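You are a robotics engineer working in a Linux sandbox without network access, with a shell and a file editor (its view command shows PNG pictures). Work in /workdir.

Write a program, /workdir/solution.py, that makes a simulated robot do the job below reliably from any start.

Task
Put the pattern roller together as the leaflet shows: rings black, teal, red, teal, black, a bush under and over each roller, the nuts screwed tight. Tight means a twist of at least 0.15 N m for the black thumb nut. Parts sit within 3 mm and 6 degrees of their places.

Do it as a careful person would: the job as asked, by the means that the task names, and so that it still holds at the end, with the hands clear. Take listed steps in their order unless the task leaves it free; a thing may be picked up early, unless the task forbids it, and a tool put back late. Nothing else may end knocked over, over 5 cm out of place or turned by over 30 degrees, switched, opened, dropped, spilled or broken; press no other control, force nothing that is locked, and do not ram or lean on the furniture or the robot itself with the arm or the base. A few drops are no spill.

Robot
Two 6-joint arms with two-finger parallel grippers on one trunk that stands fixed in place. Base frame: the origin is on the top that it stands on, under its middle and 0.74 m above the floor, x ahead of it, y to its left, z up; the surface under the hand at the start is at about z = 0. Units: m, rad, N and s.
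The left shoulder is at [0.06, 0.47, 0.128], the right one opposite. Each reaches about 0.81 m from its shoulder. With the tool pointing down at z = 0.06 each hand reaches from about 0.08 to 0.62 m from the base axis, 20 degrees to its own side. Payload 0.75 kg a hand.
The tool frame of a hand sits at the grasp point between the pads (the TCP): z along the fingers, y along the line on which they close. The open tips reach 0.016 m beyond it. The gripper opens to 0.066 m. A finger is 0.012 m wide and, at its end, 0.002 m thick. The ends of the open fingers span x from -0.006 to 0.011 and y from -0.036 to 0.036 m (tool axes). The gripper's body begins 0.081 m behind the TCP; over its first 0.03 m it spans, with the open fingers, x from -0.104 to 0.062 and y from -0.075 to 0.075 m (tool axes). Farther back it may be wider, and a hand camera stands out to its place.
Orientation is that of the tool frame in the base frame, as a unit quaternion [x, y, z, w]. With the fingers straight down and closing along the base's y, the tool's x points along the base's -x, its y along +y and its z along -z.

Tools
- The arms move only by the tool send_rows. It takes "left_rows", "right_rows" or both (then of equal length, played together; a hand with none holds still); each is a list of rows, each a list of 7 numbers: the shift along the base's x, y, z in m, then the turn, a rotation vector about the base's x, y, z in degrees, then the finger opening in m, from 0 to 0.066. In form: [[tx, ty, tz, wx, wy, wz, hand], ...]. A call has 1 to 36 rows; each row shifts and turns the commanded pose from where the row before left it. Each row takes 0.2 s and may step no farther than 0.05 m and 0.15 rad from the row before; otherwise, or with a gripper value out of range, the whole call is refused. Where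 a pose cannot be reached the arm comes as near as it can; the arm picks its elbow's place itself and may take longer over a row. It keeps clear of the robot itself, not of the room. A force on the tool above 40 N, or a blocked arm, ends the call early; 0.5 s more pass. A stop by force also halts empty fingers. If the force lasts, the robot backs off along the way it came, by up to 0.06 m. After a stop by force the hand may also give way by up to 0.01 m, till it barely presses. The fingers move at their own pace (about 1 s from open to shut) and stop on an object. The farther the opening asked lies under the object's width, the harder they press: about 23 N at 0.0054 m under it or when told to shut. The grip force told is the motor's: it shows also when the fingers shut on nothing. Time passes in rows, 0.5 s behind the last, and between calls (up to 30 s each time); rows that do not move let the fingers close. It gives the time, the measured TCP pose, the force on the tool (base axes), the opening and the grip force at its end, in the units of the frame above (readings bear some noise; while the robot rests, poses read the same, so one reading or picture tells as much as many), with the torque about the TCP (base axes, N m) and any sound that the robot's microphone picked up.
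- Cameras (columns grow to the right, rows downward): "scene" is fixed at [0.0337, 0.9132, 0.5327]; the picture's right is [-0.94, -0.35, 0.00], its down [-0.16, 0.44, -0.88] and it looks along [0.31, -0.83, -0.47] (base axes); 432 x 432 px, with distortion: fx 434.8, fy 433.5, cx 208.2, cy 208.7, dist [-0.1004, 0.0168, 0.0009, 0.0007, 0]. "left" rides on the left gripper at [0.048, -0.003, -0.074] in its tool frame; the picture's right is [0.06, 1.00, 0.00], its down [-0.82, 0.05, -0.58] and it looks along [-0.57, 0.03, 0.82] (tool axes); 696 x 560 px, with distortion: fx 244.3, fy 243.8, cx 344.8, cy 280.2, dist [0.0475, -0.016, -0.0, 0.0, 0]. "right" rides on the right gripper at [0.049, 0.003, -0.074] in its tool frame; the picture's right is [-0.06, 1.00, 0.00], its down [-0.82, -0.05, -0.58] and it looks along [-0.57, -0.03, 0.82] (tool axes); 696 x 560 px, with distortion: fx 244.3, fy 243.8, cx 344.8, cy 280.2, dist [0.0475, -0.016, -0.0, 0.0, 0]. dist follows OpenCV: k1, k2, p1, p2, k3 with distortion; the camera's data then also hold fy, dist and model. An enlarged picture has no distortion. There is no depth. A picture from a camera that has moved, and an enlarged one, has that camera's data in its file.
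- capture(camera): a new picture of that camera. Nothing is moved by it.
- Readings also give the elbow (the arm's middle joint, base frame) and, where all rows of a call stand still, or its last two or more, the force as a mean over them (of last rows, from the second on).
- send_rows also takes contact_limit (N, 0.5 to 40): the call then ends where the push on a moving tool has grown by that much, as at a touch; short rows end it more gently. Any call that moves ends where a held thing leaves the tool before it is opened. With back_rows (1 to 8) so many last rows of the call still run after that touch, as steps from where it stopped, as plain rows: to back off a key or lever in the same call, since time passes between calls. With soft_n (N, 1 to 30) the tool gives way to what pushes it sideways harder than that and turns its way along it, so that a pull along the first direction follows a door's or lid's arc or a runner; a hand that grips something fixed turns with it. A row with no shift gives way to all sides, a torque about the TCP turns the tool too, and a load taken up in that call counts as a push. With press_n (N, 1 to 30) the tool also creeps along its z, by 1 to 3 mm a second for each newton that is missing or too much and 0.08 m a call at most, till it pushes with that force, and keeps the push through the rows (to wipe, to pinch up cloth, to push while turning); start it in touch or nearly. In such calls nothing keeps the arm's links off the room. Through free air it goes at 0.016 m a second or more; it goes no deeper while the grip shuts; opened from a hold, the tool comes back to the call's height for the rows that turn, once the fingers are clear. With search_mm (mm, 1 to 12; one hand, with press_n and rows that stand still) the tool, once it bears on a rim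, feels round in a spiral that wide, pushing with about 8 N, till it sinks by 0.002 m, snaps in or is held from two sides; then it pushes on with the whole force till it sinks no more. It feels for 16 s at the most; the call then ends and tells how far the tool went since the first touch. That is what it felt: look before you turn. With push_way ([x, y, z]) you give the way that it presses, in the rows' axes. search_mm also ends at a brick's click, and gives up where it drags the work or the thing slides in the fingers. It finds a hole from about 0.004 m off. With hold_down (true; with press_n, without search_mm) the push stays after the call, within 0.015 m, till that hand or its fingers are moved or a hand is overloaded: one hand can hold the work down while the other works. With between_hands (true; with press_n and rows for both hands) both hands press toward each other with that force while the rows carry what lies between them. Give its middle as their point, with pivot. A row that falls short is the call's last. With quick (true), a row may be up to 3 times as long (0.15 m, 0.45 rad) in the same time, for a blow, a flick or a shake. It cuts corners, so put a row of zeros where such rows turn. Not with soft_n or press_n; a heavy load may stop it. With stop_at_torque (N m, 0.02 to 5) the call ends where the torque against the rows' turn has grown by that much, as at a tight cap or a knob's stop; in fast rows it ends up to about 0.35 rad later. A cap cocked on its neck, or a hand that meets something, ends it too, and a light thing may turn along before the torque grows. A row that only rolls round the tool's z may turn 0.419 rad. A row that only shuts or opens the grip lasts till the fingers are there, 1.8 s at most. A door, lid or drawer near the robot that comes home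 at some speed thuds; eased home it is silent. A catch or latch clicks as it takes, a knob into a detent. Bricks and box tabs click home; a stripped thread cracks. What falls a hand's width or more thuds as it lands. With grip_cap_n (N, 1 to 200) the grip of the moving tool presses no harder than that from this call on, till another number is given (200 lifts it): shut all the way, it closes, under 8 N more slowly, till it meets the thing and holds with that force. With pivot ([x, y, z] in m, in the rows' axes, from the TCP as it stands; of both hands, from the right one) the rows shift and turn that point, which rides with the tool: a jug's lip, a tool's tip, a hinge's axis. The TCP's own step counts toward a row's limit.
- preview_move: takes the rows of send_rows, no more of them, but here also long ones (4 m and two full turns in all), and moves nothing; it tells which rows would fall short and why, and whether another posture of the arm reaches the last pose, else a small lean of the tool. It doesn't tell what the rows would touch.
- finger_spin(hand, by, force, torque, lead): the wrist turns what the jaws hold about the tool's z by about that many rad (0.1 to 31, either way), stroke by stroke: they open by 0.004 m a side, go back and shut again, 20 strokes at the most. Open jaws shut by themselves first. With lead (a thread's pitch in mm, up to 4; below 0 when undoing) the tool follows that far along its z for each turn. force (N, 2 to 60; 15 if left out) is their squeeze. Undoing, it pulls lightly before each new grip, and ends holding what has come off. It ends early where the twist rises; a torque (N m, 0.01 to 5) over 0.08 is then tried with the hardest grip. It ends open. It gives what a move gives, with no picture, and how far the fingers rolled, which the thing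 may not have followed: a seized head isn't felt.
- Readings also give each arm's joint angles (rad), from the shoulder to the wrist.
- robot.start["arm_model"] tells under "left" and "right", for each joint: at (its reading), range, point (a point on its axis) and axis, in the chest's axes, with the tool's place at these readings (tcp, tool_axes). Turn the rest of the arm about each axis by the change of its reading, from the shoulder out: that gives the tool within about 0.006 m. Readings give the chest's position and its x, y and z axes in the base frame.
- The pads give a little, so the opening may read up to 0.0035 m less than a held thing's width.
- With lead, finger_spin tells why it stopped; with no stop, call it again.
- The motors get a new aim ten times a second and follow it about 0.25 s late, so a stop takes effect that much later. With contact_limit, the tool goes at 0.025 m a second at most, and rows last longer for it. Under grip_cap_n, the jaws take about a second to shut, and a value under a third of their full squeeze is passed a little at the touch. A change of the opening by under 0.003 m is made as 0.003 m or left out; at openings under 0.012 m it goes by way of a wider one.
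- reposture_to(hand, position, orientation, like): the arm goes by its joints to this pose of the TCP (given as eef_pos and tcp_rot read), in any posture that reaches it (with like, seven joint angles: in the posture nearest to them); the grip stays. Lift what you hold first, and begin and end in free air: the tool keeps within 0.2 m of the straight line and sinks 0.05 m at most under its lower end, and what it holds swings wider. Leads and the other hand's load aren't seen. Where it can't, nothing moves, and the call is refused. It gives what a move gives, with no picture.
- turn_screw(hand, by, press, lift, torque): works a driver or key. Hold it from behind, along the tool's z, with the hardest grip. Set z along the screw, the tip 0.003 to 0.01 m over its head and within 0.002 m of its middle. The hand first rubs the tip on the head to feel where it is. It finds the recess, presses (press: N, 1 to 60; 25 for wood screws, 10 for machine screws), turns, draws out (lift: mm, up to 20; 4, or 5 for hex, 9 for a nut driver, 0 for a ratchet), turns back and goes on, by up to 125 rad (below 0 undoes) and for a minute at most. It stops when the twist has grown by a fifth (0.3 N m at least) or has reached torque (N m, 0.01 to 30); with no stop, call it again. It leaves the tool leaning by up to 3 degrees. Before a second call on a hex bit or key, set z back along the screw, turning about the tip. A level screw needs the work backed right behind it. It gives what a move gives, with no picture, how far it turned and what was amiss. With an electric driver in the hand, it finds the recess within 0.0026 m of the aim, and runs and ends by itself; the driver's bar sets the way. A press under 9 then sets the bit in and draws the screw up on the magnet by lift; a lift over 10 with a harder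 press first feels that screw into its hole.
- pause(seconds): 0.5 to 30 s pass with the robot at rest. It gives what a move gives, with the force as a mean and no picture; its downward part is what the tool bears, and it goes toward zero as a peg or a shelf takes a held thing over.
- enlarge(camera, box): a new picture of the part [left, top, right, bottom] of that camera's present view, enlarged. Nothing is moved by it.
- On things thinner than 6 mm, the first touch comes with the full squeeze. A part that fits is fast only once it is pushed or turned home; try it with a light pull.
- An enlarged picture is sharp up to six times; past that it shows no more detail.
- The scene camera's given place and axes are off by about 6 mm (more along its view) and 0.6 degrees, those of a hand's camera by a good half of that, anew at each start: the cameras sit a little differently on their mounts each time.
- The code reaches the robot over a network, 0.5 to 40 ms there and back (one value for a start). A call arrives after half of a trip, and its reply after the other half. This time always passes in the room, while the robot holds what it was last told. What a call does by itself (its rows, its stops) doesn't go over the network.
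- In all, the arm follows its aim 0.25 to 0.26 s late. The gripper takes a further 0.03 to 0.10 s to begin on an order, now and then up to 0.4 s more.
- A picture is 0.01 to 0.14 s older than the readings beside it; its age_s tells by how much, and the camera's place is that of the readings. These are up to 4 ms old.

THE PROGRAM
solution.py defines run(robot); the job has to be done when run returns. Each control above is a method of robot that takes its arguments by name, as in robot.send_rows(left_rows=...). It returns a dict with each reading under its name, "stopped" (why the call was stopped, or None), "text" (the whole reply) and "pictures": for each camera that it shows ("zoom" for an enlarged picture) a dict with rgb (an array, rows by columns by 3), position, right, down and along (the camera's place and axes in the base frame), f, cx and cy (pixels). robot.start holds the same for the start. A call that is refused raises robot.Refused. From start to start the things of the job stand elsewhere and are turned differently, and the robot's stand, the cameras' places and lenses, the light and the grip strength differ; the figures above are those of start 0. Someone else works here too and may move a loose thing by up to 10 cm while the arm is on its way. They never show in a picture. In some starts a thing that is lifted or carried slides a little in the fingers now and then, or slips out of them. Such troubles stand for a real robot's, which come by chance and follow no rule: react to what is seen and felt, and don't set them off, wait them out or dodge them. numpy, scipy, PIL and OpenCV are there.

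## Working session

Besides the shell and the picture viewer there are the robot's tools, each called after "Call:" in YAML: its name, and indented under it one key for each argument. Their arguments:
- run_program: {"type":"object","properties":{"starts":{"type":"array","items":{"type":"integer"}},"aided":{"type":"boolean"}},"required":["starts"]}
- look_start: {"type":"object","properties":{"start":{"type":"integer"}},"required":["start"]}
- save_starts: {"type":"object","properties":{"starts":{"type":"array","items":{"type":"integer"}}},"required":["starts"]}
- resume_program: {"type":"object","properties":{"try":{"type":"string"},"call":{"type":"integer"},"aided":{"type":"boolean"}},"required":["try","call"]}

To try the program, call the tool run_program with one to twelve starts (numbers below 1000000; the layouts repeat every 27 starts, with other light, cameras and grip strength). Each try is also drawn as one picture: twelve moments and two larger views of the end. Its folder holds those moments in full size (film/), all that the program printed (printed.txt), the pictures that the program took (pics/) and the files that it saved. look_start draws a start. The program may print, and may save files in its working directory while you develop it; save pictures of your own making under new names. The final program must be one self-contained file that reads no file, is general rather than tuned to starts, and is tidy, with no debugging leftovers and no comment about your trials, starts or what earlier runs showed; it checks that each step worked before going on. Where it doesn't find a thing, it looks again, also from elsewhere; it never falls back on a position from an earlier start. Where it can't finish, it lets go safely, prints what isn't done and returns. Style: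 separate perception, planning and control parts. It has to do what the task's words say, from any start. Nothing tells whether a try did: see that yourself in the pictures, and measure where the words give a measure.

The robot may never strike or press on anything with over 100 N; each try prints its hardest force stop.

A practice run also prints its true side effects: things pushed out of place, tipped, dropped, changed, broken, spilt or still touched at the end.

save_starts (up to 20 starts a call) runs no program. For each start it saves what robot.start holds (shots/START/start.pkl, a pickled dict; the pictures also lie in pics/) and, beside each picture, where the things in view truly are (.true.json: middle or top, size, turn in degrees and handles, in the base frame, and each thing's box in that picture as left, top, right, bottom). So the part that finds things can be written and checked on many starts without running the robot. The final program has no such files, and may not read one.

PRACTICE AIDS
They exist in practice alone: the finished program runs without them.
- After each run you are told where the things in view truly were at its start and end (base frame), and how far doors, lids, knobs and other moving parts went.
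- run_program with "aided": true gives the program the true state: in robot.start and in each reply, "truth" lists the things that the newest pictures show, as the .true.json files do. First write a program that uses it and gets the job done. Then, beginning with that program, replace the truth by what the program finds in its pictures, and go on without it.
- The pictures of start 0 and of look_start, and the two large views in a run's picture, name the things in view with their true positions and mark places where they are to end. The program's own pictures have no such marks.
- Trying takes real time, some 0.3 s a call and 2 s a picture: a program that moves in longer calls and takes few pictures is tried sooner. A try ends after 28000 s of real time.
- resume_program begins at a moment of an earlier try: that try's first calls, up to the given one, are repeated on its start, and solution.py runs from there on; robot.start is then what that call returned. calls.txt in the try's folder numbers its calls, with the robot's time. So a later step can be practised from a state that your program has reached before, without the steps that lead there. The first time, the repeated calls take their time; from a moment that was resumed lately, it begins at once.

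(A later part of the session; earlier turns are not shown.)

```bash
cd /workdir && cat src/35_parts.py src/40_plan.py
```

```text
# ======================================================================================
# Perception: where the parts are
# ======================================================================================

HUES = {DARK: (-0.07, 0.14), WHITE: (-0.06, 0.1), TEAL: (-0.84, 0.07), RED: (0.72, 0), YELLOW: (0.09, -0.49), BLUE: (-0.41, 0.56)}
PAD = np.array([3, 0, 11]) * MM


class Part:
    """A part as last seen. Its merit tells how well the pictures bore it out."""

    def __init__(self, shape, T, merit=1.0):
        self.shape, self.T, self.merit, self.failures = shape, T, merit, 0

    @property
    def place(self):
        return self.T[:3, 3]

    @property
    def solids(self):
        return [Placed(solid, self.T) for solid in self.shape.hull]

    @property
    def points(self):
        return apply(self.T, self.shape.corners[::5])


def tilt_of(shape, T):
    """How far a part is from standing the right way up."""
    tilt = angle(T[:3, 2], EZ)
    return min(tilt, math.pi - tilt) if shape.reversible else tilt


def ground(X):
    """The height of the board or the table under these points."""
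    return np.where((np.abs(X[..., :2] - BOARD.centre[:2]) < BOARD.half[:2]).all(-1), BOARD_TOP, 0.0)


def resting(shape, place, R):
    """The pose of a part that rests at this place in this attitude."""
    corners = shape.corners @ R.T
    return pose((*place[:2], (ground(corners + place) - corners[:, 2]).max()), R)


def leaning(bearing, tilt):
    return about_z(bearing) @ about_y(tilt * DEG)


def attitudes(shape, place, count):
    """The ways in which a part may rest at a place, with so many bearings for those that have one."""
    bearings = np.linspace(0, 2 * math.pi, count, endpoint=False)
    if shape is HANDLE:
        poses = (turn(17 * DEG * EX), about_y(math.pi / 2))
        return ([about_z(k * 20 * DEG) @ R for k in range(18) for R in poses]
                + [about_z(k * math.pi / 2) for k in range(4) if HANDLE_PEG.distance(place * (1, 1, 0.5)) < 0.02])
    if shape is PLATE:
        return [about_z(k * 15 * DEG) for k in range(12)]
    found = [np.eye(3)]
    beyond = np.abs(place[:2] - BOARD.centre[:2]) - BOARD.half[:2]
    if abs(beyond.max()) < shape.width / 2:
        outward = np.sign(place[:2] - BOARD.centre[:2]) * (beyond == beyond.max())
        found.append(leaning(math.atan2(outward[1], outward[0]), 25 if shape.width > 0.04 else 50))
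    found += [leaning(bearing / 2, 90) for bearing in bearings[::2]] if shape.reversible else [
        leaning(bearing, tilt) for bearing in bearings for tilt in (90, 142)]
    return found


def blobs(view, shape):
    """Pixels at the middle of patches that have about a part's size and stand out in its colour."""
    level, size = view.log @ np.float32(shape.cue), (shape.width, shape.height) if shape is not PLATE else (shape.width, 0.146)
    least, most = 0.45 * min(size[0] * size[1], size[0] ** 2), 1.5 * size[0] * math.hypot(*size)
    found = []
    for threshold in np.arange(*np.percentile(level[view.free > 0], (20, 99.99)), 0.07):
        _, _, stats, middles = cv2.connectedComponentsWithStats((level > threshold).astype(np.uint8) & view.free, connectivity=4)
        middles, stats = middles[1:][stats[1:, 4] > 40], stats[1:][stats[1:, 4] > 40]
        if len(stats):
            X = view.on_level(middles, BOARD_TOP + shape.height / 2)
            depth = (X - view.eye) @ view.T[:3, 2]
            scale = depth / view.focal[0] * np.sqrt(depth / np.linalg.norm(X - view.eye, axis=1))
            area, length = stats[:, 4] * scale ** 2, stats[:, 2:4].max(1) * scale
            fits = (least < area) & (area < most) & (length < 1.7 * math.hypot(*size)) & (WORK_AREA.distance(X) < 0)
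            for uv, pixels in zip(middles[fits], stats[fits, 4]):
                same = next((group for group in found if norm(group[-1] - uv) < 0.25 * math.sqrt(pixels)), None)
                found.append([uv]) if same is None else same.append(uv)
    return [np.median(group, axis=0) for group in found if len(group) > 1]


def board_hue(view):
    """The board's hue in a view, as log red and log blue over log green."""
    spots = [(x, y, 1) for x in np.linspace(-0.9, 0.9, 11) for y in np.linspace(-0.95, 0.95, 27)]
    uv = view.project(BOARD.centre + BOARD.half * spots)
    uv = uv[view.shows(uv)]
    return hue(np.median(view.sample(uv[None])[0], axis=0)) if len(uv) > 4 else None


def hue(colour):
    return colour[[0, 2]] - colour[1]


def has_hue(view, uv, shape):
    """Whether the patch round a pixel could have a part's hue."""
    board = board_hue(view)
    if board is None:
        return True
    radius = 0.33 * shape.width / view.pixel_size(view.on_level(uv, BOARD_TOP))
    seen = hue(np.median(view.sample(uv + revolved([(radius, 0)], 12)[None, :, :2])[0], axis=0)) - board
    return norm(seen - HUES[shape.cue]) < min(norm(seen - other) for other in HUES.values()) + 0.12


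def reaches_within(view, place, doubt):
    """Search widths in pixels for a part that may be this far off."""
    blur = doubt / view.pixel_size(place)
    return [r for r in (40, 24, 13, 7) if r < 1.4 * blur] + [4, 3]


def fit_rims(views, shape, T, prior, reaches, screens=(), pivot=None):
    """Like fit_shape. A ring with a relief shows two rims, so it is also tried nearer and farther."""
    fits = [fit_shape(views, shape, T, prior, reaches, screens, pivot=pivot)]
    sight = fits[0].T[:3, 3] - views[0].eye
    if getattr(shape, "relief", 0) > 2.5 * views[0].pixel_size(T[:3, 3]):
        fits += [fit_shape(views, shape, shifted(fits[0].T, share * sight), prior, [4, 3], screens, T, pivot) for share in (-0.04, 0.04)]
    return max(fits, key=lambda fit: fit.score - 2 * norm(fit.T[:3, 3] - T[:3, 3]))


def fit_part(views, shape, T, doubt, screens, rise=None, tip=0.15):
    """Refines the pose of a part that may be off by doubt sideways, by rise in height and by tip in attitude."""
    prior = spread((doubt, doubt, rise or doubt), (tip, tip, 0.15))
    return fit_rims(views, shape, T, prior, reaches_within(views[0], T[:3, 3], doubt), screens)


def worth(fit):
    return fit.score * min(1.0, fit.count / 16)


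def merit_of(fit):
    """Like worth, but low where the support is all on one side, as it is at a straight edge."""
    return (0.65 * fit.score + 0.45 * fit.weakest) * min(1.0, fit.count / 16)


def is_at_rest(shape, T, slack=5 * MM):
    """Whether a part in this pose would be borne by the table or the board, and clear of the leaflet."""
    corners = apply(T, shape.corners)
    room = min(floor.distance(corners).min() for floor in FLOORS)
    borne = corners[:, 2].min() < slack + 2 * MM or BOARD.distance(corners.mean(0) * (1, 1, 0)) < 3 * MM
    return borne and -slack < room < (18 * MM if shape is PLATE else slack + 2 * MM) and LEAFLET.distance(corners).min() > -2 * slack


def above_ground(shape, T, eye):
    """A pose moved up its sight line as far as the part seemed sunk into the board or the table."""
    sunk = max(0.0, -min(floor.distance(apply(T, shape.corners)).min() for floor in FLOORS))
    return shifted(T, sunk * (eye - T[:3, 3]) / (eye - T[:3, 3])[2])


def placings(view, shape, uv, count):
    """The poses in which a resting part would have its middle at a pixel."""
    for R in attitudes(shape, view.on_level(uv, BOARD_TOP + shape.height / 2), count):
        for level in (BOARD_TOP, 0.0, PLATE_STORE[2] - PLATE.height / 2)[:2 + (shape is PLATE)]:
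            T = pose(view.on_level(uv, level - (shape.corners @ R.T)[:, 2].min()), R)
            if is_at_rest(shape, T, 8 * MM) and (level <= BOARD_TOP or norm(T[:3, 3] - PLATE_STORE) < 0.04):
                yield T


def fit_any_attitude(view, shape, uv, screens, count, doubt):
    """The best fits of a resting part whose middle shows at a pixel."""
    prior = spread((doubt, doubt, 2 * MM), 0.15)
    rough = [(T, fit_shape([view], shape, T, prior, reaches_within(view, T[:3, 3], doubt)[:2], screens)) for T in placings(view, shape, uv, count)]
    rough.sort(key=lambda pair: -worth(pair[1]))
    fits = [fit_shape([view], shape, fit.T, prior, [5, 3], screens, T) for T, fit in rough[:8]]
    return sorted((fit for fit in fits if is_at_rest(shape, fit.T)), key=lambda fit: -worth(fit))


def fit_held(view, shape, held):
    """Refines the pose of a held part in the tool frame."""
    local = copy.copy(view)
    local.T, local.trust_cues = view.hand.model.mount, shape is not BUSH
    prior = spread((2 * MM, 0.7 * MM, 2 * MM), (0.06, 0.12, 0.06))
    return fit_rims([local], shape, held, prior, reaches_within(local, held[:3, 3], 4 * MM), pivot=PAD)


class Scene:
    """The map of the parts: the loose ones, and those that are on the cage."""

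    TRUSTED = 0.44

    def __init__(self):
        self.loose, self.mounted = [], []

    def solids(self, without=None):
        return FIXTURES + POSTS + [solid for part in self.loose + self.mounted if part is not without for solid in part.solids]

    def screens(self, view=None, without=None, bench=True):
        """What may hide a thing from a camera."""
        parts = [part for part in self.loose + self.mounted if part is not without and part.merit > 0]
        fixed = [LEAFLET, *((JIG, *POSTS) if bench else ())]
        return [*fixed, *(solid for part in parts for solid in part.solids), *(view.screens if view else ())]

    def trusted(self, shape):
        return sorted((part for part in self.loose if part.shape is shape and part.merit >= self.TRUSTED), key=lambda part: -part.merit)

    def lacking(self, shape, held=()):
        return KIT[shape] - len(self.trusted(shape)) - sum(part.shape is shape for part in [*self.mounted, *held])

    def review(self, view):
        """Stops trusting the parts that a view should show well and doesn't."""
        for part in self.loose:
            if part.merit > 0 and norm(part.place - view.eye) < 0.3 and view.shows(view.project(part.points), 10).mean() > 0.9:
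                screens = self.screens(view, part)
                if hidden(view.eye, part.points, screens).mean() < 0.1:
                    if fit_part([view], part.shape, part.T, 5 * MM, screens).score < 0.3:
                        part.merit = 0.0

    def discover(self, shape, views, others=(), held=()):
        """Adds the lacking parts of a shape that show best in these views, checked against them and the others."""
        found = []
        for view in views:
            screens = self.screens(view)
            for uv in blobs(view, shape):
                place = view.on_level(uv, BOARD_TOP + min(shape.height / 2, 0.02))
                known = any(part.merit > 0.7 and norm(view.project(part.place) - uv) * view.pixel_size(place) < shape.width / 2 for part in found)
                if not known and norm(place - view.eye) < 0.5 and not hidden(view.eye, place[None], screens)[0] and has_hue(view, uv, shape):
                    fits = fit_any_attitude(view, shape, uv, screens, 4, 9 * MM if shape in (FOAM, HANDLE, PLATE) else 4 * MM)
                    found += [self.confirm(Part(shape, fit.T), view, [*views, *others]) for fit in fits[:4] if merit_of(fit) > 0.36]
        for part in sorted(found, key=lambda part: -part.merit):
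            if part.merit >= self.TRUSTED and self.lacking(shape, held) > 0 and not any(
                    solid.distance(part.place) < 0.2 * shape.width for solid in self.screens(views[0]) + FIXTURES * (shape in (NUT, BUSH))):
                self.loose.append(part)

    def confirm(self, part, source, views):
        """Fits a part to the view that it was found in and the nearest others that should show it, and sets its merit."""
        views = [view for view in views if view is not source and norm(part.place - view.eye) < 0.5
                 and view.shows(view.project(part.points)).mean() > 0.8 and hidden(view.eye, part.points, self.screens(view)).mean() < 0.3]
        views = [source] + sorted(views, key=lambda view: view.pixel_size(part.place))[:3]
        fit = fit_part(views, part.shape, part.T, 5 * MM, self.screens(), 3 * MM, 0.1)
        part.T, part.merit = fit.T, merit_of(fit) * is_at_rest(part.shape, fit.T) * (1.0 if len(views) > 1 else 0.8)
        return part

    def tidy(self, held=()):
        """Forgets the lost parts of the kinds that are all found again."""
        self.loose = [part for part in self.loose if part.merit > 0 or self.lacking(part.shape, held) > 0]


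# ======================================================================================
# Planning: free space and ways through it
# ======================================================================================

WIDE_OPEN = 0.066
DOWN = np.diag([-1.0, 1.0, -1.0])
FAR = 30 * MM


def tool_axes(yaw, pitch=0.0):
    """The tool pointing down, tipped away from its camera by pitch and turned about the vertical by yaw."""
    return about_z(yaw) @ about_y(-pitch) @ DOWN


class Cluster:
    """Small spheres that stand for a piece of the hand or its load, in the tool frame."""

    def __init__(self, centres, radius):
        self.centres, self.radius = np.asarray(centres), radius
        self.hub = (self.centres.min(0) + self.centres.max(0)) / 2
        self.reach = np.linalg.norm(self.centres - self.hub, axis=1).max() + radius


def block(low, high, radius=9 * MM):
    inner = Box(np.multiply(low, MM) + 0.7 * radius, np.multiply(high, MM) - 0.7 * radius)
    return Cluster(inner.surface(1.9 * radius), radius)


GRIPPER_BODY = [block((-30, -78, -112), (35, -26, -78)), block((-30, -26, -112), (35, 26, -78)),
                block((-30, 26, -112), (35, 78, -78)), block((30, -15, -102), (66, 15, -64)),
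                block((-107, -37, -162), (-30, 37, -90)), Cluster([(0, 0, -0.13), (0, 0, -0.165), (0, 0, -0.2)], 0.048)]
# Cross sections of a finger in mm: z, then x from and to, then y beyond the pad from and to.
FINGER_SECTIONS = np.array([(-78, -28, 28, 7, 42), (-55, -28, 28, 7, 36), (-38, -22, 21, 5, 31),
                            (-25, -17, 16.1, 4, 19.7), (16, -2.5, 8.5, 0, 2)])


@functools.lru_cache(maxsize=64)
def finger_clusters(opening):
    clusters = []
    for levels, radius in (((16, 12, 8, 4, 0, -5), 0.0), ((-10, -16, -22, -29, -36), 1 * MM), ((-44, -53, -62, -72), 2 * MM)):
        points = []
        for z in levels:
            x0, x1, y0, y1 = (np.interp(z, FINGER_SECTIONS[:, 0], column) for column in FINGER_SECTIONS.T[1:])
            across, out = np.linspace(x0, x1, 3 + int((x1 - x0) / 12)), np.linspace(y0, y1, 2 + int((y1 - y0) / 9))
            points += [(x, y, z) for x in across for y in out if x in (x0, x1) or y in (y0, y1)]
        points = np.array(points) * MM + EY * opening / 2
        clusters += [Cluster(points * (1, side, 1), radius) for side in (-1, 1)]
    return clusters


def load_clusters(shape, held):
    return [Cluster(apply(held, solid.surface(7 * MM)), 0.0) for solid in shape.hull]


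def clearance(tools, clusters, solids):
    """The least distance between the clusters and the solids at each tool pose, up to FAR."""
    tools = np.asarray(tools).reshape(-1, 4, 4)
    R, p = tools[:, :3, :3].transpose(0, 2, 1), tools[:, None, :3, 3]
    hubs, reaches = np.array([c.hub for c in clusters]) @ R + p, np.array([c.reach for c in clusters])
    room = np.full(len(tools), FAR)
    for solid in solids:
        near = solid.distance(hubs) - reaches < room[:, None]
        for k in np.flatnonzero(near.any(0)):
            at = np.flatnonzero(near[:, k])
            distance = solid.distance(clusters[k].centres @ R[at] + p[at]).min(1) - clusters[k].radius
            room[at] = np.minimum(room[at], distance)
    return room


def trunk_solids(model):
    """The robot's trunk and, last, the foot of this arm."""
    foot, trunk = apply(model.base, model.chain.shoulder)[:2], model.base[:2, 3]
    return [Cylinder(0.06, 0, 0.06, *trunk), Cylinder(0.04, 0, 1, *trunk), Cylinder(0.075, 0, 0.18, *foot), Cylinder(0.115, 0, 0.02, *foot)]


def arm_solids(model, q):
    shoulder, elbow, wrist, tool = model.links(q)
    return [rod_between(shoulder, elbow, 0.05), rod_between(elbow, wrist, 0.045), *trunk_solids(model)[2:],
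            Placed(Box((-0.11, -0.08, -0.22), (0.07, 0.08, -0.06)), tool), Placed(Box((-0.03, -0.075, -0.06), (0.03, 0.075, 0.016)), tool)]


class Space:
    """The room that one arm has among these solids, with its fingers so far open and this load."""

    TRAVEL_ROOM = 16 * MM

    def __init__(self, model, solids, opening, load=()):
        self.model, self.opening = model, opening
        self.solids = [*solids, *SURROUNDINGS, *trunk_solids(model)]
        self.clusters = [*finger_clusters(round(opening, 3)), *GRIPPER_BODY, *load]

    def room(self, postures, floors=True):
        """The clearance of the hand, its load and the forearm in each posture."""
        links = [self.model.links(q) for q in postures]
        room = clearance([link[3] for link in links], self.clusters, self.solids + (FLOORS if floors else []))
        share = np.linspace(0.3, 1, 7)[:, None]
        forearms = np.array([elbow + share * (wrist - elbow) for _, elbow, wrist, _ in links])
        if forearms[..., 2].min() < 0.25 or forearms[..., 0].max() > 0.2:
            for solid in self.solids[:-2]:
                room = np.minimum(room, solid.distance(forearms).min(1) - 0.04)
        return room

    def headroom(self, postures):
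        """How far the fingertips stay above the board and the table; the rest of the hand has to stay 5 mm higher."""
        tools = [self.model.tool(q) for q in postures]
        return np.minimum(clearance(tools, self.clusters[:2], FLOORS), clearance(tools, self.clusters[2:], FLOORS) - 5 * MM)

    def is_clear(self, stops, end_room):
        """Whether a way keeps its distance; near its ends it needs little more room than they have."""
        for step in (0.05, 0.009):
            postures = way_through(stops, step)
            need = np.full(len(postures), self.TRAVEL_ROOM)
            for end, room in zip((stops[0], stops[-1]), end_room):
                need = np.minimum(need, [room - 1.5 * MM + 0.12 * stride(q, end) for q in postures])
            if (self.room(postures) < need).any():
                return False
        return True

    def route(self, start, goal):
        """Postures to stop by on a clear way from start to goal."""
        end_room = self.room([start, goal])
        if self.is_clear([start, goal], end_room):
            return [goal]
        chance, trials = np.random.default_rng(0), []
        for lift in itertools.product((0, 0.04, 0.08, 0.14, 0.22), repeat=2):
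            trials.append([self.raised(q, height) for q, height in zip((start, goal), lift) if height])
            middle = (start + goal) / 2
            trials.append([self.raised(q, height) for q, height in zip((start, middle, goal), (lift[0], max(lift) + 0.06, lift[1])) if height])
        trials.sort(key=lambda vias: sum(map(stride, [start, *vias], [*vias, goal])))
        for _ in range(120):
            trials.append([self.raised(start + (goal - start) * share + chance.normal(size=6) * (0.1, 0.1, 0.15, 0.1, 0.2, 0.3),
                                       chance.uniform(0.03, 0.25)) for share in chance.uniform((0, 0.6), (0.4, 1))])
        for vias in trials:
            if vias and all(self.model.ease(q) > 0 for q in vias) and self.is_clear([start, *vias, goal], end_room):
                return [*vias, goal]
        raise Trouble("there is no clear way")

    def raised(self, q, height):
        """A posture with the hand higher up; where the arm is too short for that, it swings up."""
        T = self.model.tool(q)
        for share in (1, 0.6, 0.3):
            lifted = self.model.solve(shifted(T, share * height * EZ))
            if lifted is not None and np.abs(lifted - q).max() < 1.5:
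                q, height = lifted, (1 - share) * height
                break
        radius = max(norm((T[:3, 3] - self.model.links(q)[0])[:2]), 0.25)
        return q - np.array([0, height / radius, 0, 0, 0, 0])


def stride(a, b):
    """Roughly how far the hand's outermost parts move between two postures."""
    return norm((a - b) * (0.55, 0.5, 0.42, 0.22, 0.24, 0.13))


def way_through(stops, step):
    """Postures along straight lines in joint space, about this far apart at the hand."""
    postures = []
    for a, b in zip(stops, stops[1:]):
        count = 1 + int(stride(a, b) / step)
        postures += [a + (b - a) * (i + 1) / count for i in range(count)]
    return postures


def viewpoint(space, now, points, screens, distance, earlier=(), pitches=(-25, 0, 25)):
    """A posture near the present one from which the camera sees these points, from a direction unlike the earlier."""
    target, options = points.mean(0), []
    for yaw, pitch, back in itertools.product(range(-180, 180, 20), pitches, (0, 0.04, 0.09, 0.15)):
        R = tool_axes(yaw * DEG, pitch * DEG)
        T = pose(target - R @ (0.15 * back, 0, distance + back), R)
        q = space.model.solve(T)
        if q is not None:
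            eye = apply(T, space.model.mount[:3, 3])
            likeness = sum(max(0.0, 0.75 - angle(eye - target, other - target)) for other in earlier)
            cost = 0.5 * stride(q, now) + 4 * back + 1.5 * likeness + 0.4 * max(0.0, 0.2 - space.model.ease(q))
            options.append((cost + 0.3 * max(0.0, angle(eye - target, EZ) - 0.6), q, eye))
    options.sort(key=lambda option: option[0])
    best = (math.inf, None)
    for first in range(0, len(options), 16):
        batch = options[first:first + 16]
        for (cost, q, eye), room in zip(batch, space.room([option[1] for option in batch])):
            if room > 18 * MM and cost < best[0]:
                best = min(best, (cost + 2 * hidden(eye, points, screens).mean(), q), key=lambda option: option[0])
    if best[1] is None:
        raise Trouble("there is nowhere to look from")
    return best[1]


def well_seen(view, spots):
    sight = spots - view.eye
    steep = np.linalg.norm(sight[:, :2], axis=1) < -0.85 * sight[:, 2]
    return view.shows(view.project(spots), 30) & (sight @ view.T[:3, 2] > 0.15) & steep


def survey_posture(space, now, spots, wanted, screens, lens):
    """The posture from which the camera sees most of the wanted spots well, and which spots those are."""
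    options = []
    for x, y, z, yaw, pitch in itertools.product((-0.15, -0.05, 0.06), np.arange(-0.42, 0.43, 0.12), (0.2, 0.25),
                                                 range(-180, 180, 45), (-20, 0)):
        T = pose((x, y, z), tool_axes(yaw * DEG, pitch * DEG))
        q = space.model.solve(T)
        if q is not None:
            lens.T = T @ space.model.mount
            seen = well_seen(lens, spots)
            options.append(((wanted * seen).sum() / (1 + 0.5 * stride(q, now)), q, lens.eye, seen))
    options.sort(key=lambda option: -option[0])
    best = (0, None, None)
    for gain, q, eye, seen in options:
        if gain <= best[0]:
            break
        if space.room([q])[0] > 25 * MM:
            clear = seen & ~hidden(eye, spots, screens)
            best = max(best, (gain * (wanted * clear).sum() / (wanted * seen).sum(), q, clear), key=lambda option: option[0])
    return best[1:]
```

```bash
cd /workdir && cat src/45_grasp.py src/50_control.py
```

```text
# ======================================================================================
# Planning: how to hold a part, take it and put it down
# ======================================================================================

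# held: the part's pose in the tool frame; width: between the pads
Hold = namedtuple("Hold", "held width cost")
# poses: the part's equivalent poses there, each with a cost; the rest are heights above them:
# hover to begin from, and entered, the highest at which it may be let go
Seat = namedtuple("Seat", "poses hover entered stud screwed")
# back: how far off the hand begins its approach
Pick = namedtuple("Pick", "cost hold symmetry opening back")
# pose: the part's pose at the seat; release: how far above that it is let go
Put = namedtuple("Put", "cost pose release")

BEARINGS = [about_z(k * 15 * DEG) for k in range(24)]
UPSIDE_DOWN = about_y(math.pi)
LET_GO = 9 * MM
# Tilts in degrees at which a part may be put on the board, each with a cost
UPRIGHT, LYING = [(0, 0.0), (20, 0.7), (-20, 0.7)], [(90, 0.0), (-90, 0.0)]


def symmetries(shape):
    """The turns that leave a part as it is."""
    turns = [np.eye(3)] if shape is HANDLE else BEARINGS[::12] if shape is PLATE else BEARINGS
    return turns + [UPSIDE_DOWN @ R for R in turns if shape.reversible]


def hold_at(anchor, R, width, cost, pad=PAD):
    """The hold with the pads' middle at a point of the part, and the tool's axes R in the part's frame."""
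    return Hold(inverse(pose(anchor - R @ pad, R)), width, cost)


def holds(shape):
    if shape is HANDLE:
        return [hold_at(0.043 * EZ, tool_axes(yaw, pitch * DEG), 23.3 * MM, abs(pitch - 15) / 100 + 0.4 * (pitch > 45))
                for yaw, pitch in itertools.product((0, math.pi), range(-100, 101, 10))]
    if shape is PLATE:
        return [hold_at(along * EY, tool_axes(math.pi / 2, pitch * DEG), shape.width, abs(pitch - 15) / 100 + 20 * abs(along))
                for along, pitch in itertools.product((0, -0.012, 0.012), range(-45, 51, 5))]
    found = []
    for pitch in np.arange(-150, 151, 10) * DEG if shape is NUT else np.arange(-60, 71, 10) * DEG:
        lowest = (5 * math.cos(pitch) + 5.5 * abs(math.sin(pitch)) + 1.5) * MM - shape.height / 2
        level = max(lowest, shape.height / 2 - 10 * MM - 0.1 * shape.height)
        if shape is NUT:
            level = lowest if abs(pitch) < 1 else -5 * MM
        found.append(hold_at(level * EZ, tool_axes(0, pitch), shape.width, 0.5 * abs(pitch - 5 * DEG)))
    return found


SPINNING_HOLD = hold_at(-3 * MM * EZ, DOWN, NUT.width, 0.0, PAD * (0, 1, 1))


def stud_seat(shape, stud, bottom):
    """The seat of a part whose underside ends at this level round a stud; the side plate's is round the middle one."""
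    place = (0, stud, bottom + shape.height / 2)
    turns = [R for R in symmetries(shape) if R[2, 2] > 0 or shape is HANDLE]
    return Seat([(pose(place, R), 0.0) for R in turns], TIP + 6 * MM - bottom, max(2.5 * MM, SHOULDER - 14 * MM - bottom), stud, shape is NUT)


def board_seat(shape, spot, tilts):
    poses = [(resting(shape, spot, R @ about_y(tilt * DEG)), cost) for tilt, cost in tilts for R in BEARINGS]
    return Seat(poses, 25 * MM, 2.5 * MM, None, False)


def strain(model, postures):
    return 3 * max(0.0, 0.22 - min(map(model.ease, postures)))


def plan_put(model, solids, hold, seat, now=None, slack=-0.04):
    """The best way to bring a part so held to its seat, or None."""
    space, to_tool, options = Space(model, solids, min(WIDE_OPEN, hold.width + LET_GO)), inverse(hold.held), []
    rises = np.r_[seat.hover + 8 * MM, seat.hover, np.linspace(seat.entered, 0, 1 + math.ceil(seat.entered / 0.015))]
    for P, cost in seat.poses:
        T, postures = P @ to_tool, []
        for rise in rises if T[2, 2] < 0.2 else ():
            q = model.solve(shifted(T, rise * EZ), slack)
            if q is None or (postures and np.abs(q - postures[-1]).max() > 0.8):
                break
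            postures.append(q)
        if len(postures) > 2:
            cost += strain(model, postures[:3]) + (0 if now is None else 0.2 * stride(now, postures[0]))
            options.append((cost + (0.4 * abs(postures[0][5] + 2.6) if seat.screwed and now is not None else 0), P, postures))
    best = None
    for cost, P, postures in sorted(options, key=lambda option: option[0]):
        if best and cost >= best.cost:
            break
        room = space.room(postures, floors=False)
        needed = np.where(rises[:len(room)] > seat.entered, 6 * MM, np.where(rises[:len(room)] < seat.entered, 5 * MM, 0.5 * MM))
        needed[-1] = 0.5 * MM if len(room) == len(rises) and room[-2] > 3.2 * MM else needed[-1]
        clear = int(np.cumprod((room > needed) & (space.headroom(postures) > 0.5 * MM)).sum())
        if clear > 2:
            put = Put(cost + 8 * rises[clear - 1] + 40 * max(0.0, 12 * MM - room[:2].min()), P, rises[clear - 1])
            best = put if best is None or put.cost < best.cost else best
    return best


def lift_of(part):
    """How far a part has to be lifted straight up."""
    return 55 * MM if part.shape is HANDLE and tilt_of(HANDLE, part.T) < 8 * DEG else 18 * MM


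def plan_pick(model, solids, part, hold, now):
    """The best way to take a part with this hold, or None. The solids include the part."""
    to_tool, options = inverse(hold.held), []
    for S in symmetries(part.shape):
        T = part.T @ pose(R=S) @ to_tool
        postures = [model.solve(shifted(T, way), -0.02) for way in (0, lift_of(part) * EZ, -0.04 * T[:3, 2])] if T[2, 2] < -0.3 else [None]
        if all(q is not None and np.abs(q - postures[0]).max() < 0.8 for q in postures):
            options.append((strain(model, postures) + 0.1 * stride(now, postures[0]) + 0.3 * abs(T[2, 1]), S, T, postures[0]))
    best = None
    for play in (13 * MM, 8 * MM) if options else ():
        space = Space(model, solids, min(WIDE_OPEN, hold.width + play))
        grasps = [option[3] for option in options]
        rooms, headrooms = space.room(grasps, floors=False), space.headroom(grasps)
        for (cost, S, T, _), room, headroom in sorted(zip(options, rooms, headrooms), key=lambda row: row[0][0] - 150 * min(row[1], 6 * MM)):
            cost += 150 * (6 * MM - min(room, 6 * MM))
            if room < 1.5 * MM or headroom < 0.5 * MM or (best and cost >= best.cost):
                continue
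            backs = np.arange(1, 11) * 7.5 * MM
            way = list(itertools.takewhile(lambda q: q is not None, (model.solve(shifted(T, -back * T[:3, 2])) for back in backs)))
            along = space.room(way, floors=False)
            free = np.flatnonzero((along > 10 * MM) & (backs[:len(way)] > 20 * MM))
            if len(free) and along[:free[0] + 1].min() > 1.5 * MM:
                cost += 150 * max(0.0, min(room, 6 * MM) - along[:free[0] + 1].min())
                pick = Pick(cost, hold, pose(R=S), space.opening, backs[free[0]])
                best = pick if best is None or pick.cost < best.cost else best
    return best


def plan_transfer(model, scene, others, part, seat, now, choice=None):
    """The best pick after which this arm can bring the part to its seat, with the cost of both; or None."""
    with_part, without = scene.solids() + others, scene.solids(part) + others
    best = None
    for hold in sorted(choice or holds(part.shape), key=lambda hold: hold.cost):
        if best and hold.cost >= best.cost:
            break
        pick = plan_pick(model, with_part, part, hold, now)
        put = plan_put(model, without, hold, seat) if pick and not (best and pick.cost + hold.cost >= best.cost) else None
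        if put and (best is None or pick.cost + hold.cost + put.cost < best.cost):
            best = pick._replace(cost=pick.cost + hold.cost + put.cost)
    return best


def free_spots(scene, part, models):
    """Places on the board with room for a part and the fingers, those first that all these arms reach with ease."""
    spots = np.array([(x, y, 0.03) for x in np.arange(-0.12, 0.16, 0.02) for y in np.arange(-0.4, 0.37, 0.02)])
    room = np.min([solid.distance(spots) for solid in scene.solids(part)], axis=0) - part.shape.width / 2
    tall = np.min([solid.distance(spots + 0.1 * EZ) for solid in scene.solids(part)], axis=0)
    stretch = np.max([np.linalg.norm((spots - apply(model.base, model.chain.shoulder))[:, :2], axis=1) for model in models], axis=0)
    cost = 10 * np.abs(stretch - 0.45) + 20 * np.maximum(0, 0.05 - room) + 15 * np.maximum(0, 0.11 - tall)
    found = []
    for k in np.argsort(cost):
        if room[k] > 22 * MM and len(found) < 8 and all(norm(spots[k] - spot) > 0.035 for spot in found):
            found.append(spots[k])
    return found


def inspection_posture(space, T, stud, load, lens):
    """A posture near the tool pose T from which the camera sees a stud beside the held part."""
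    tip = np.array([(0, stud, z) for z in (SHOULDER + 4 * MM, TIP)])
    camera_side = unit((T[:3, :3] @ space.model.mount[:3, 3]) * (1, 1, 0))
    options = []
    for back, aside, up in itertools.product((-0.12, -0.08, -0.04, *np.arange(-0.01, 0.07, 0.01)), (0, 0.02, -0.02, 0.035, -0.035),
                                             (-0.07, -0.035, 0.006, 0.018, 0.03, 0.045)):
        there = shifted(T, up * EZ - back * camera_side + aside * cross(EZ, camera_side))
        lens.T = there @ space.model.mount
        covered = max(Placed(solid, there).blocks(lens.eye, tip, 5 * MM).mean() for solid in load)
        options.append((math.hypot(back, 1.2 * aside, up) + 0.3 * max(covered, 1 - lens.shows(lens.project(tip), 50).mean()), there))
    for _, there in sorted(options, key=lambda option: option[0]):
        q = space.model.solve(there, 0.02)
        if q is not None and space.room([q])[0] > 8 * MM:
            return q
    raise Trouble("there is no room to look at the stud")


# ======================================================================================
# Control: one arm with its gripper and camera
# ======================================================================================

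class Link:
    """The robot, with its newest readings."""

    def __init__(self, robot):
        self.robot, self.readings = robot, dict(robot.start)

    def call(self, name, **arguments):
        try:
            reply = getattr(self.robot, name)(**arguments)
        except self.robot.Refused as refusal:
            raise Trouble(f"{name} was refused: {refusal}")
        self.readings.update({key: value for key, value in reply.items() if key != "pictures"})
        return reply


class Hand:
    """The joints are soft, so their aims have to lead them by what friction and weight take."""

    FRICTION = np.array([0.005, 0.010, 0.009, 0.003, 0.003, 0.0065])
    SAG_PER_LEVER = np.array([0, 0.035, 0.010, 0.05, 0.02, 0])
    RUN_UP = np.array([0.010, 0.012, 0.016, 0.02, 0.025, 0.03])

    def __init__(self, link, side):
        self.link, self.side = link, side
        start = link.robot.start
        self.chain = Chain(start["arm_model"][side], np.array(start["chest position"]))
        self.told_mount = inverse(self.told) @ View(start["pictures"][side]).told
        self.model = Kinematics(self.chain, self.told_mount)
        self.first_view = self.view_of(start["pictures"][side])
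        self.lens = copy.copy(self.first_view)
        self.opening, self.load, self.held_width = WIDE_OPEN, None, 0.0
        self.forget_aim()

    def reading(self, name):
        return self.link.readings[f"{self.side}_{name}"]

    @property
    def told(self):
        return pose(self.reading("eef_pos"), Rotation.from_quat(self.reading("tcp_rot")).as_matrix())

    @property
    def width(self):
        return self.reading("width")

    @property
    def has_load(self):
        return self.load is not None and self.width > 0.6 * self.held_width

    def joints_at(self, told):
        read = np.array(self.reading("joint angles"))[MOVING_JOINTS] * self.chain.signs
        q = self.chain.solve(told, read)
        return q if q is not None and np.abs(q - read).max() < 0.15 else read

    @property
    def q(self):
        return self.joints_at(self.told)

    @property
    def tool(self):
        return self.model.tool(self.q)

    def aim_for(self, q):
        points, axes = self.chain.axes(q)
        levers = (axes * np.cross(apply(self.chain.forward(q), (0, 0, -0.11)) - points, EZ)).sum(1)
        return nudged(self.chain.forward(q + self.FRICTION * self.heading + self.SAG_PER_LEVER * levers), self.bias)

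    def forget_aim(self):
        """After a stop the robot aims at about where it stands."""
        self.wish, self.heading, self.bias = self.q, np.zeros(6), np.zeros(6)
        self.aim, self.aim_known = self.aim_for(self.wish), False

    def fix_aim(self):
        """In free air, tells the robot its aim outright. Where it refuses, the next chance is taken."""
        if not self.aim_known:
            with contextlib.suppress(Trouble):
                self.link.call("reposture_to", hand=self.side, position=self.aim[:3, 3].tolist(), like=list(self.reading("joint angles")),
                               orientation=Rotation.from_matrix(self.aim[:3, :3]).as_quat().tolist())
                self.aim_known = True

    def trim(self, gain):
        """At rest in free air, takes up what the arm still lags behind."""
        self.wish = self.q
        self.bias = self.bias + gain * gap(self.aim_for(self.wish), self.aim)

    def send(self, postures, opening=None, **options):
        """Plays a row for each posture (None: stand still), more for a long step. Tells whether all were played."""
        self.opening = self.opening if opening is None else float(np.clip(opening, 0, WIDE_OPEN))
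        steps = []
        for q in postures:
            step = np.zeros(6)
            if q is not None:
                self.heading, self.wish = np.clip(self.heading + (q - self.wish) / 0.001, -1, 1), q
                step = gap(self.aim, self.aim_for(q))
                self.aim = nudged(self.aim, step)
            count = 1 + int(max(norm(step[:3]) / 0.049, norm(step[3:]) / 0.148))
            steps += [step / count] * count
        return self.play(steps, **options)

    def play(self, steps, **options):
        for first in range(0, len(steps), 36):
            rows = [[*map(float, step[:3]), *map(float, step[3:] / DEG), self.opening] for step in steps[first:first + 36]]
            reply = self.link.call("send_rows", **{f"{self.side}_rows": rows}, **options)
            if reply["stopped"] or any("out of reach" in key for key in reply):
                self.forget_aim()
                return False
        return True

    def roll(self, to, pace=0.41):
        """Turns the last joint to an angle. Returns the torque that holds against that turn at the end."""
        by = to - self.wish[5]
        count, step = 1 + int(abs(by) / pace), np.r_[0, 0, 0, by * self.aim[:3, 2]]
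        self.aim, self.wish = nudged(self.aim, step), np.r_[self.wish[:5], to]
        if not self.play([step / count] * count):
            raise Trouble(f"the {self.side} wrist was held up: {self.link.readings['stopped'] or 'out of reach'}")
        return -math.copysign(1, by) * float(self.told[:3, 2] @ self.reading("torque"))

    def move(self, postures, opening=None, **options):
        if not self.send(postures, opening, **options):
            raise Trouble(f"the {self.side} arm was held up: {self.link.readings['stopped'] or 'out of reach'}")

    def grip(self, opening, **options):
        self.send([None], opening, **options)
        return self.width

    def posture(self, T):
        q = self.model.solve(T, slack=0.035)
        if q is None:
            raise Trouble(f"the {self.side} hand can't reach there")
        return q

    def straight(self, start, end, step):
        """Postures along a straight way between two tool poses."""
        way = gap(start, end)
        count = 1 + int(max(norm(way[:3]), 0.3 * norm(way[3:])) / step)
        return [self.posture(nudged(start, way * (i + 1) / count)) for i in range(count)]

    def swing_to(self, stops, opening=None):
        """Goes by way of these postures, pausing at each."""
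        postures = []
        for a, b in zip([self.q, *stops], stops):
            postures += [*way_through([a, b], 0.04), None]
        self.move(postures, opening)
        self.fix_aim()
        self.trim(0.5)

    def slide(self, T, step=8 * MM, **options):
        """Goes straight on to T."""
        self.move(self.straight(self.model.tool(self.wish), T, step) + [None], **options)

    def rub(self, T, reach, bearings):
        """Strokes to and fro through T, level, along each of these bearings."""
        strokes = [shifted(T, share * reach * about_z(bearing)[:, 0]) for bearing in bearings for share in (1, 1, 0.3, -0.3, -1, -1, 0)]
        self.move([self.posture(there) for there in strokes] + [None])

    def settle(self, T, tolerance, way=-EZ, point=(0, 0, 0), tries=7):
        """Comes to rest at T along the way given, so that friction holds every joint back alike each time.
        Returns how far off the tool's point has stayed, across that way."""
        q = self.posture(T)
        change = self.posture(shifted(T, 4 * MM * way)) - q
        signs = np.where(np.abs(change) > 3e-4, np.sign(change), np.sign(q - self.q + 1e-9))
        for attempt in range(tries):
            self.move([q - signs * self.RUN_UP * share for share in (1, 1, 0.5, 0)] + [None])
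            miss = apply(self.tool, point) - apply(T, point)
            across = norm(miss - (miss @ way) * way)
            if across < tolerance * (1 + 0.15 * attempt) and abs(miss @ way) < 2 * MM + tolerance:
                break
            self.trim(1.0 if attempt == 0 else 0.6)
        self.wish = q
        return across

    def look(self, points=None, finest=0.15 * MM):
        """A picture: the whole one, or one enlarged to show these points with pixels no finer than that."""
        zoom = 1.0
        if points is not None:
            self.lens.T = self.model.camera(self.q)
            uv, pixel = np.clip(self.lens.project(points), 0, self.lens.size), self.lens.pixel_size(points.mean(0))
            zoom = min(pixel / finest, *(self.lens.size / (np.ptp(uv, axis=0) + 24 * MM / pixel)))
        if zoom < 1.2:
            picture = self.link.call("capture", camera=self.side)["pictures"][self.side]
        else:
            half = self.lens.size / zoom / 2
            middle = np.clip((uv.min(0) + uv.max(0)) / 2, half, self.lens.size - half)
            box = [int(v) for v in (*(middle - half), *(middle + half))]
            picture = self.link.call("enlarge", camera=self.side, box=box)["pictures"]["zoom"]
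        return self.view_of(picture)

    def present_lens(self):
        """The lens with what the fingers hide at their present opening."""
        lens = copy.copy(self.lens)
        lens.T, lens.free = self.model.mount, np.ones_like(lens.free)
        Fingers(self.width).mask(lens, pose())
        return lens

    def view_of(self, picture):
        view = View(picture)
        view.hand, view.opening = self, self.width
        view.q = self.joints_at(view.told @ inverse(self.told_mount))
        view.T = self.model.camera(view.q)
        Fingers(view.opening).mask(view, self.model.tool(view.q))
        return view
```

```bash
cd /workdir && sed -n 1,260p src/60_job.py
```

```text
# ======================================================================================
# Control: the two arms at the bench
# ======================================================================================

class Workplace:
    """Moves the arms about among the things and keeps the map of them up to date."""

    FIRST_LOOKS = [(0.33, 0.16, 0), (0.28, 0.08, 40), (0.36, 0.1, -40), (0.25, 0.25, -30)]
    TOUR = [((-0.05, 0.14, 0.24), -40, 0), ((0.02, 0.16, 0.22), 40, -10), ((-0.03, 0.06, 0.22), -90, 15), ((0.08, 0.2, 0.2), 90, -10)]
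    SPOTS = np.array([(x, y, 0.03) for x in np.arange(-0.22, 0.25, 0.04) for y in np.arange(-0.5, 0.48, 0.04)
                      if LEAFLET.distance(np.array([x, y, 0.03])) > 0.01 and JIG.distance(np.array([x, y, 0.03])) > 0.01])

    def __init__(self, robot):
        self.link, self.scene = Link(robot), Scene()
        self.hands = [Hand(self.link, side) for side in ("left", "right")]
        self.parked = set()

    def other(self, hand):
        return self.hands[hand is self.hands[0]]

    def holder(self):
        return next((hand for hand in self.hands if hand.load), None)

    def note_lost(self, shape, place):
        """Marks where to begin the search for a part."""
        self.scene.loose.append(Part(shape, resting(shape, place, np.eye(3)), 0.0))

    def park_posture(self, hand):
        return hand.chain.solve(pose((0.25, math.copysign(0.44, hand.chain.shoulder[1]), 0.28), DOWN))

    def other_arm(self, hand):
        """The other arm where it waits while this one works."""
        return arm_solids(self.other(hand).model, self.park_posture(self.other(hand)))

    def space(self, hand, opening=0.0):
        load = load_clusters(hand.load.shape, hand.load.T) if hand.load else ()
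        return Space(hand.model, self.scene.solids() + self.other_arm(hand), max(opening, hand.width), load)

    def travel(self, hand, goal, opening=None):
        self.park(self.other(hand))
        self.parked.discard(hand)
        if opening is not None and abs(opening - hand.opening) > 2 * MM and self.space(hand, opening).room([hand.q])[0] > 5 * MM:
            hand.grip(opening)
        hand.swing_to(self.space(hand).route(hand.q, goal))
        if opening is not None and abs(opening - hand.opening) > 2 * MM:
            hand.grip(opening)

    def park(self, hand):
        if hand not in self.parked:
            hand.swing_to(self.space(hand).route(hand.q, self.park_posture(hand)))
            self.parked.add(hand)

    def look(self, hand, points=None, **options):
        view = hand.look(points, **options)
        view.screens = self.other_arm(hand) + trunk_solids(hand.model)
        if hand.load:
            view.screens += [Placed(solid, hand.model.tool(view.q)) for solid in hand.load.solids]
        return view

    def look_round(self, hand, others=()):
        """Takes a whole picture, and corrects the arm's model and the map by it."""
        view, held = self.look(hand), [hand.load] if hand.load else []
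        if register(view, self.scene.screens(view, bench=False)):
            self.scene.review(view)
            for shape in KIT:
                if self.scene.lacking(shape, held) > 0:
                    self.scene.discover(shape, [view], others, held)
            self.scene.tidy(held)
        return view

    def get_bearings(self):
        """Finds the bench with each hand's camera, learns how the arms truly move, and maps the parts."""
        for hand in self.hands:
            hand.swing_to([self.park_posture(hand)], WIDE_OPEN)
            self.parked.add(hand)
        views = []
        for hand in self.hands:
            own = self.find_bench_with(hand)
            side = math.copysign(1, hand.chain.shoulder[1])
            for (x, y, z), yaw, pitch in self.TOUR:
                hand.swing_to([hand.posture(pose((x, side * (y + 0.04) - 0.04, z), tool_axes(side * yaw * DEG, pitch * DEG)))])
                own.append(hand.look())
                register(own[-1])
            for view in self.sweep(hand, Hand.look, own):
                register(view)
            hand.model.mount = find_mount(own, hand.told_mount)
            hand.model.restart(hand.model.stand)
            views += [view for view in own if register(view)]
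            hand.swing_to([self.park_posture(hand)])
        for view in views:
            view.screens = self.other_arm(view.hand) + trunk_solids(view.hand.model)
        for shape in KIT:
            self.scene.discover(shape, views)

    def find_bench_with(self, hand):
        side, views = math.copysign(1, hand.chain.shoulder[1]), [hand.first_view]
        for x, y, yaw in self.FIRST_LOOKS:
            hand.swing_to([hand.posture(pose((x, side * y, 0.24), tool_axes(side * yaw * DEG)))])
            views.append(hand.look())
            hand.model.mount = find_mount(views, hand.told_mount)
            views[-1].T = hand.model.camera(views[-1].q)
            bench = find_bench(views[-1])
            if bench:
                hand.model.restart(inverse(pose(bench.T[:3, 3] * (1, 1, 0), about_z(math.atan2(bench.T[1, 0], bench.T[0, 0])))))
                register(views[-1])
                return views[-1:]
        raise Trouble("the bench with the cage wasn't found")

    def sweep(self, hand, look, views):
        """Looks over a hand's side of the bench till all of it has been seen twice. Yields each new view."""
        side = math.copysign(1, hand.chain.shoulder[1])
        spots = self.SPOTS[side * (self.SPOTS[:, 1] + 0.04) > -0.05]
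        seen = sum((well_seen(view, spots) for view in views), np.zeros(len(spots)))
        for _ in range(8):
            wanted = np.array([1, 0.3, 0])[np.minimum(seen, 2).astype(int)]
            space = Space(hand.model, self.scene.solids(), WIDE_OPEN)
            q, clear = survey_posture(space, hand.q, spots, wanted, self.scene.screens(), hand.lens)
            if q is None or wanted @ clear < 2.5:
                return
            hand.swing_to(space.route(hand.q, q), WIDE_OPEN)
            seen += clear
            views.append(look(hand))
            yield views[-1]

    def search(self, shape, hands):
        """Looks over the bench again until a part of this shape turns up."""
        for hand in hands:
            self.travel(hand, self.park_posture(hand), WIDE_OPEN)
            views = []
            for _ in self.sweep(hand, lambda hand: self.look_round(hand, views), views):
                if self.scene.trusted(shape):
                    return
        raise Trouble(f"no {shape.name} was found")

    def examine(self, hand, part):
        """Looks at a part from near by, and from another side if its attitude is in doubt."""
        shape, eyes, fits = part.shape, [], []
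        for _ in range(3):
            distance = 0.05 + 0.35 * np.ptp(shape.corners, axis=0).max()
            screens = self.scene.screens(without=part)
            self.travel(hand, viewpoint(self.space(hand, WIDE_OPEN), hand.q, part.points, screens, distance, eyes), WIDE_OPEN)
            self.look_round(hand)
            if part.merit == 0:
                break
            view = self.look(hand, part.points, finest=shape.finest)
            eyes.append(view.eye)
            screens = self.scene.screens(view, part)
            if fits:
                fits = [(earlier, fit_part([view], shape, earlier.T, 2 * MM, screens, tip=0.08)) for earlier in fits[:6]]
                fits = sorted((fit._replace(score=(fit.score + earlier.score) / 2) for earlier, fit in fits), key=lambda fit: -worth(fit))
            else:
                fits = [fit_part([view], shape, part.T, 4 * MM, screens)]
                if shape not in (HANDLE, PLATE):
                    fits += fit_any_attitude(view, shape, view.project(fits[0].T[:3, 3]), screens, 12, 3 * MM)
                fits = sorted((fit for fit in fits if is_at_rest(shape, fit.T)), key=lambda fit: -worth(fit))
            note("examine", shape.name, [(round(fit.score, 2), round(tilt_of(shape, fit.T) / DEG)) for fit in fits[:5]], fits and fits[0].T[:3, 3] / MM)
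            if fits and worth(fits[0]) > 0.5 and (len(eyes) > 1 or (shape is not NUT and worth(fits[0]) > 0.65)):
                part.T, part.merit = above_ground(shape, fits[0].T, view.eye), worth(fits[0])
                return
            if not fits or worth(fits[0]) < 0.3:
                break
        part.merit = 0.0
        raise Trouble(f"the {shape.name} isn't where it was")

    def measure_load(self, hand, view=None):
        """Finds how the part lies in the fingers."""
        part = hand.load
        if not hand.has_load:
            raise Trouble(f"the {part.shape.name} has slipped out of the fingers")
        view = view or self.look(hand, apply(hand.tool, part.points), finest=part.shape.finest)
        fit = fit_held(view, part.shape, part.T)
        note("held", round(fit.score, 2), fit.count, gap(part.T, fit.T)[:3] / MM, gap(part.T, fit.T)[3:] / DEG)
        if worth(fit) < 0.3:
            raise Trouble(f"the {part.shape.name} can't be made out in the fingers")
        part.T = fit.T

    def take(self, hand, part, pick):
        """Goes to a part, looks once more, grips it and lifts it."""
        to_tool = inverse(pick.hold.held)
        part.T = part.T @ pick.symmetry
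        T = part.T @ to_tool
        self.travel(hand, hand.posture(shifted(T, -pick.back * T[:3, 2])), pick.opening)
        view = self.look(hand, part.points, finest=part.shape.finest)
        fit = fit_part([view], part.shape, part.T, 2.5 * MM, self.scene.screens(view, part), 1 * MM, tip=0.02)
        note("before", round(fit.score, 2), fit.count, gap(part.T, fit.T)[:3] / MM, gap(part.T, fit.T)[3:] / DEG)
        if worth(fit) < 0.4:
            raise Trouble(f"the {part.shape.name} isn't where it was")
        part.T = above_ground(part.shape, fit.T, view.eye)
        T = part.T @ to_tool
        hand.settle(shifted(T, -pick.back * T[:3, 2]), 1 * MM, T[:3, 2], PAD)
        hand.slide(T)
        note("at part", (T[:3, :3].T @ gap(T, hand.tool)[:3]) / MM)
        hand.held_width = hand.grip(0)
        note("grip", hand.width / MM, hand.reading("finger_force"))
        if abs(hand.width - pick.hold.width) > 6 * MM:
            hand.grip(pick.opening)
            hand.slide(shifted(T, -pick.back * T[:3, 2]))
            raise Trouble(f"the fingers missed the {part.shape.name}")
        self.scene.loose.remove(part)
        way_up = part.T[:3, 2] * np.sign(part.T[2, 2]) if lift_of(part) > 0.03 else EZ
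        lifted = shifted(T, lift_of(part) * way_up)
        hand.load, part.T, part.failures = part, inverse(hand.tool) @ part.T, 0
        part.T[1, 3] = pick.hold.held[1, 3]
        hand.slide(lifted)
        self.measure_load(hand)

    def plan_put(self, hand, seat):
        hold = Hold(hand.load.T, hand.width, 0.0)
        return plan_put(hand.model, self.scene.solids() + self.other_arm(hand), hold, seat, hand.q, slack=0.02)

    def let_go(self, hand, T, rise, parts):
        """Opens the fingers, notes the part among these and goes straight up to so far above T."""
        part, hand.load = hand.load, None
        part.T = hand.tool @ part.T
        parts.append(part)
        hand.grip(hand.width + LET_GO + 2 * MM)
        hand.slide(shifted(T, rise * EZ))
        note("left", gap(shifted(T, rise * EZ), hand.tool)[:3] / MM)
        return part

    def put_down(self, hand, seats):
        """Puts the held part on the first of these seats on the board that the arm can manage."""
        for seat in seats:
            put = self.plan_put(hand, seat)
            if put:
                self.travel(hand, hand.posture(shifted(put.pose @ inverse(hand.load.T), seat.hover * EZ)))
                self.look_round(hand)
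                self.measure_load(hand)
                T = put.pose @ inverse(hand.load.T)
                hand.settle(shifted(T, seat.hover * EZ), 3 * MM)
                hand.slide(shifted(T, put.release * EZ))
                part = self.let_go(hand, T, seat.hover, self.scene.loose)
                part.T = resting(part.shape, put.pose[:3, 3], put.pose[:3, :3] if tilt_of(part.shape, put.pose) > 0.6 else np.eye(3))
                return
        raise Trouble(f"there is nowhere to put the {hand.load.shape.name} down")

    def set_aside(self, hand):
        """Puts the held part down on the board, upright if it can."""
        part = hand.load
        spots = free_spots(self.scene, part, [hand.model])
        ways = [LYING] if part.shape is HANDLE else [UPRIGHT, LYING]
        self.put_down(hand, [board_seat(part.shape, spot, tilts) for tilts in ways for spot in spots[:4]])


# ======================================================================================
# The job
# ======================================================================================

def stacked(stud, bottom, *shapes):
    levels = bottom + np.cumsum([0] + [shape.height for shape in shapes])
    return [(shape, stud, level) for shape, level in zip(shapes, levels)]


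ROLLER_BOTTOM, ROLLER_TOP = CAGE_FLOOR + BUSH.height, CAGE_FLOOR + BUSH.height + FOAM.height
STEPS = [(BUSH, END_ROD, CAGE_FLOOR), (BUSH, MIDDLE_ROD, CAGE_FLOOR),
         *stacked(END_ROD, ROLLER_BOTTOM, BLACK_RING, TEAL_RING, RED_RING, TEAL_RING, BLACK_RING),
         (FOAM, MIDDLE_ROD, ROLLER_BOTTOM), (BUSH, END_ROD, ROLLER_TOP), (BUSH, MIDDLE_ROD, ROLLER_TOP),
         (HANDLE, POST, CAGE_FLOOR), (PLATE, MIDDLE_ROD, SHOULDER),
```

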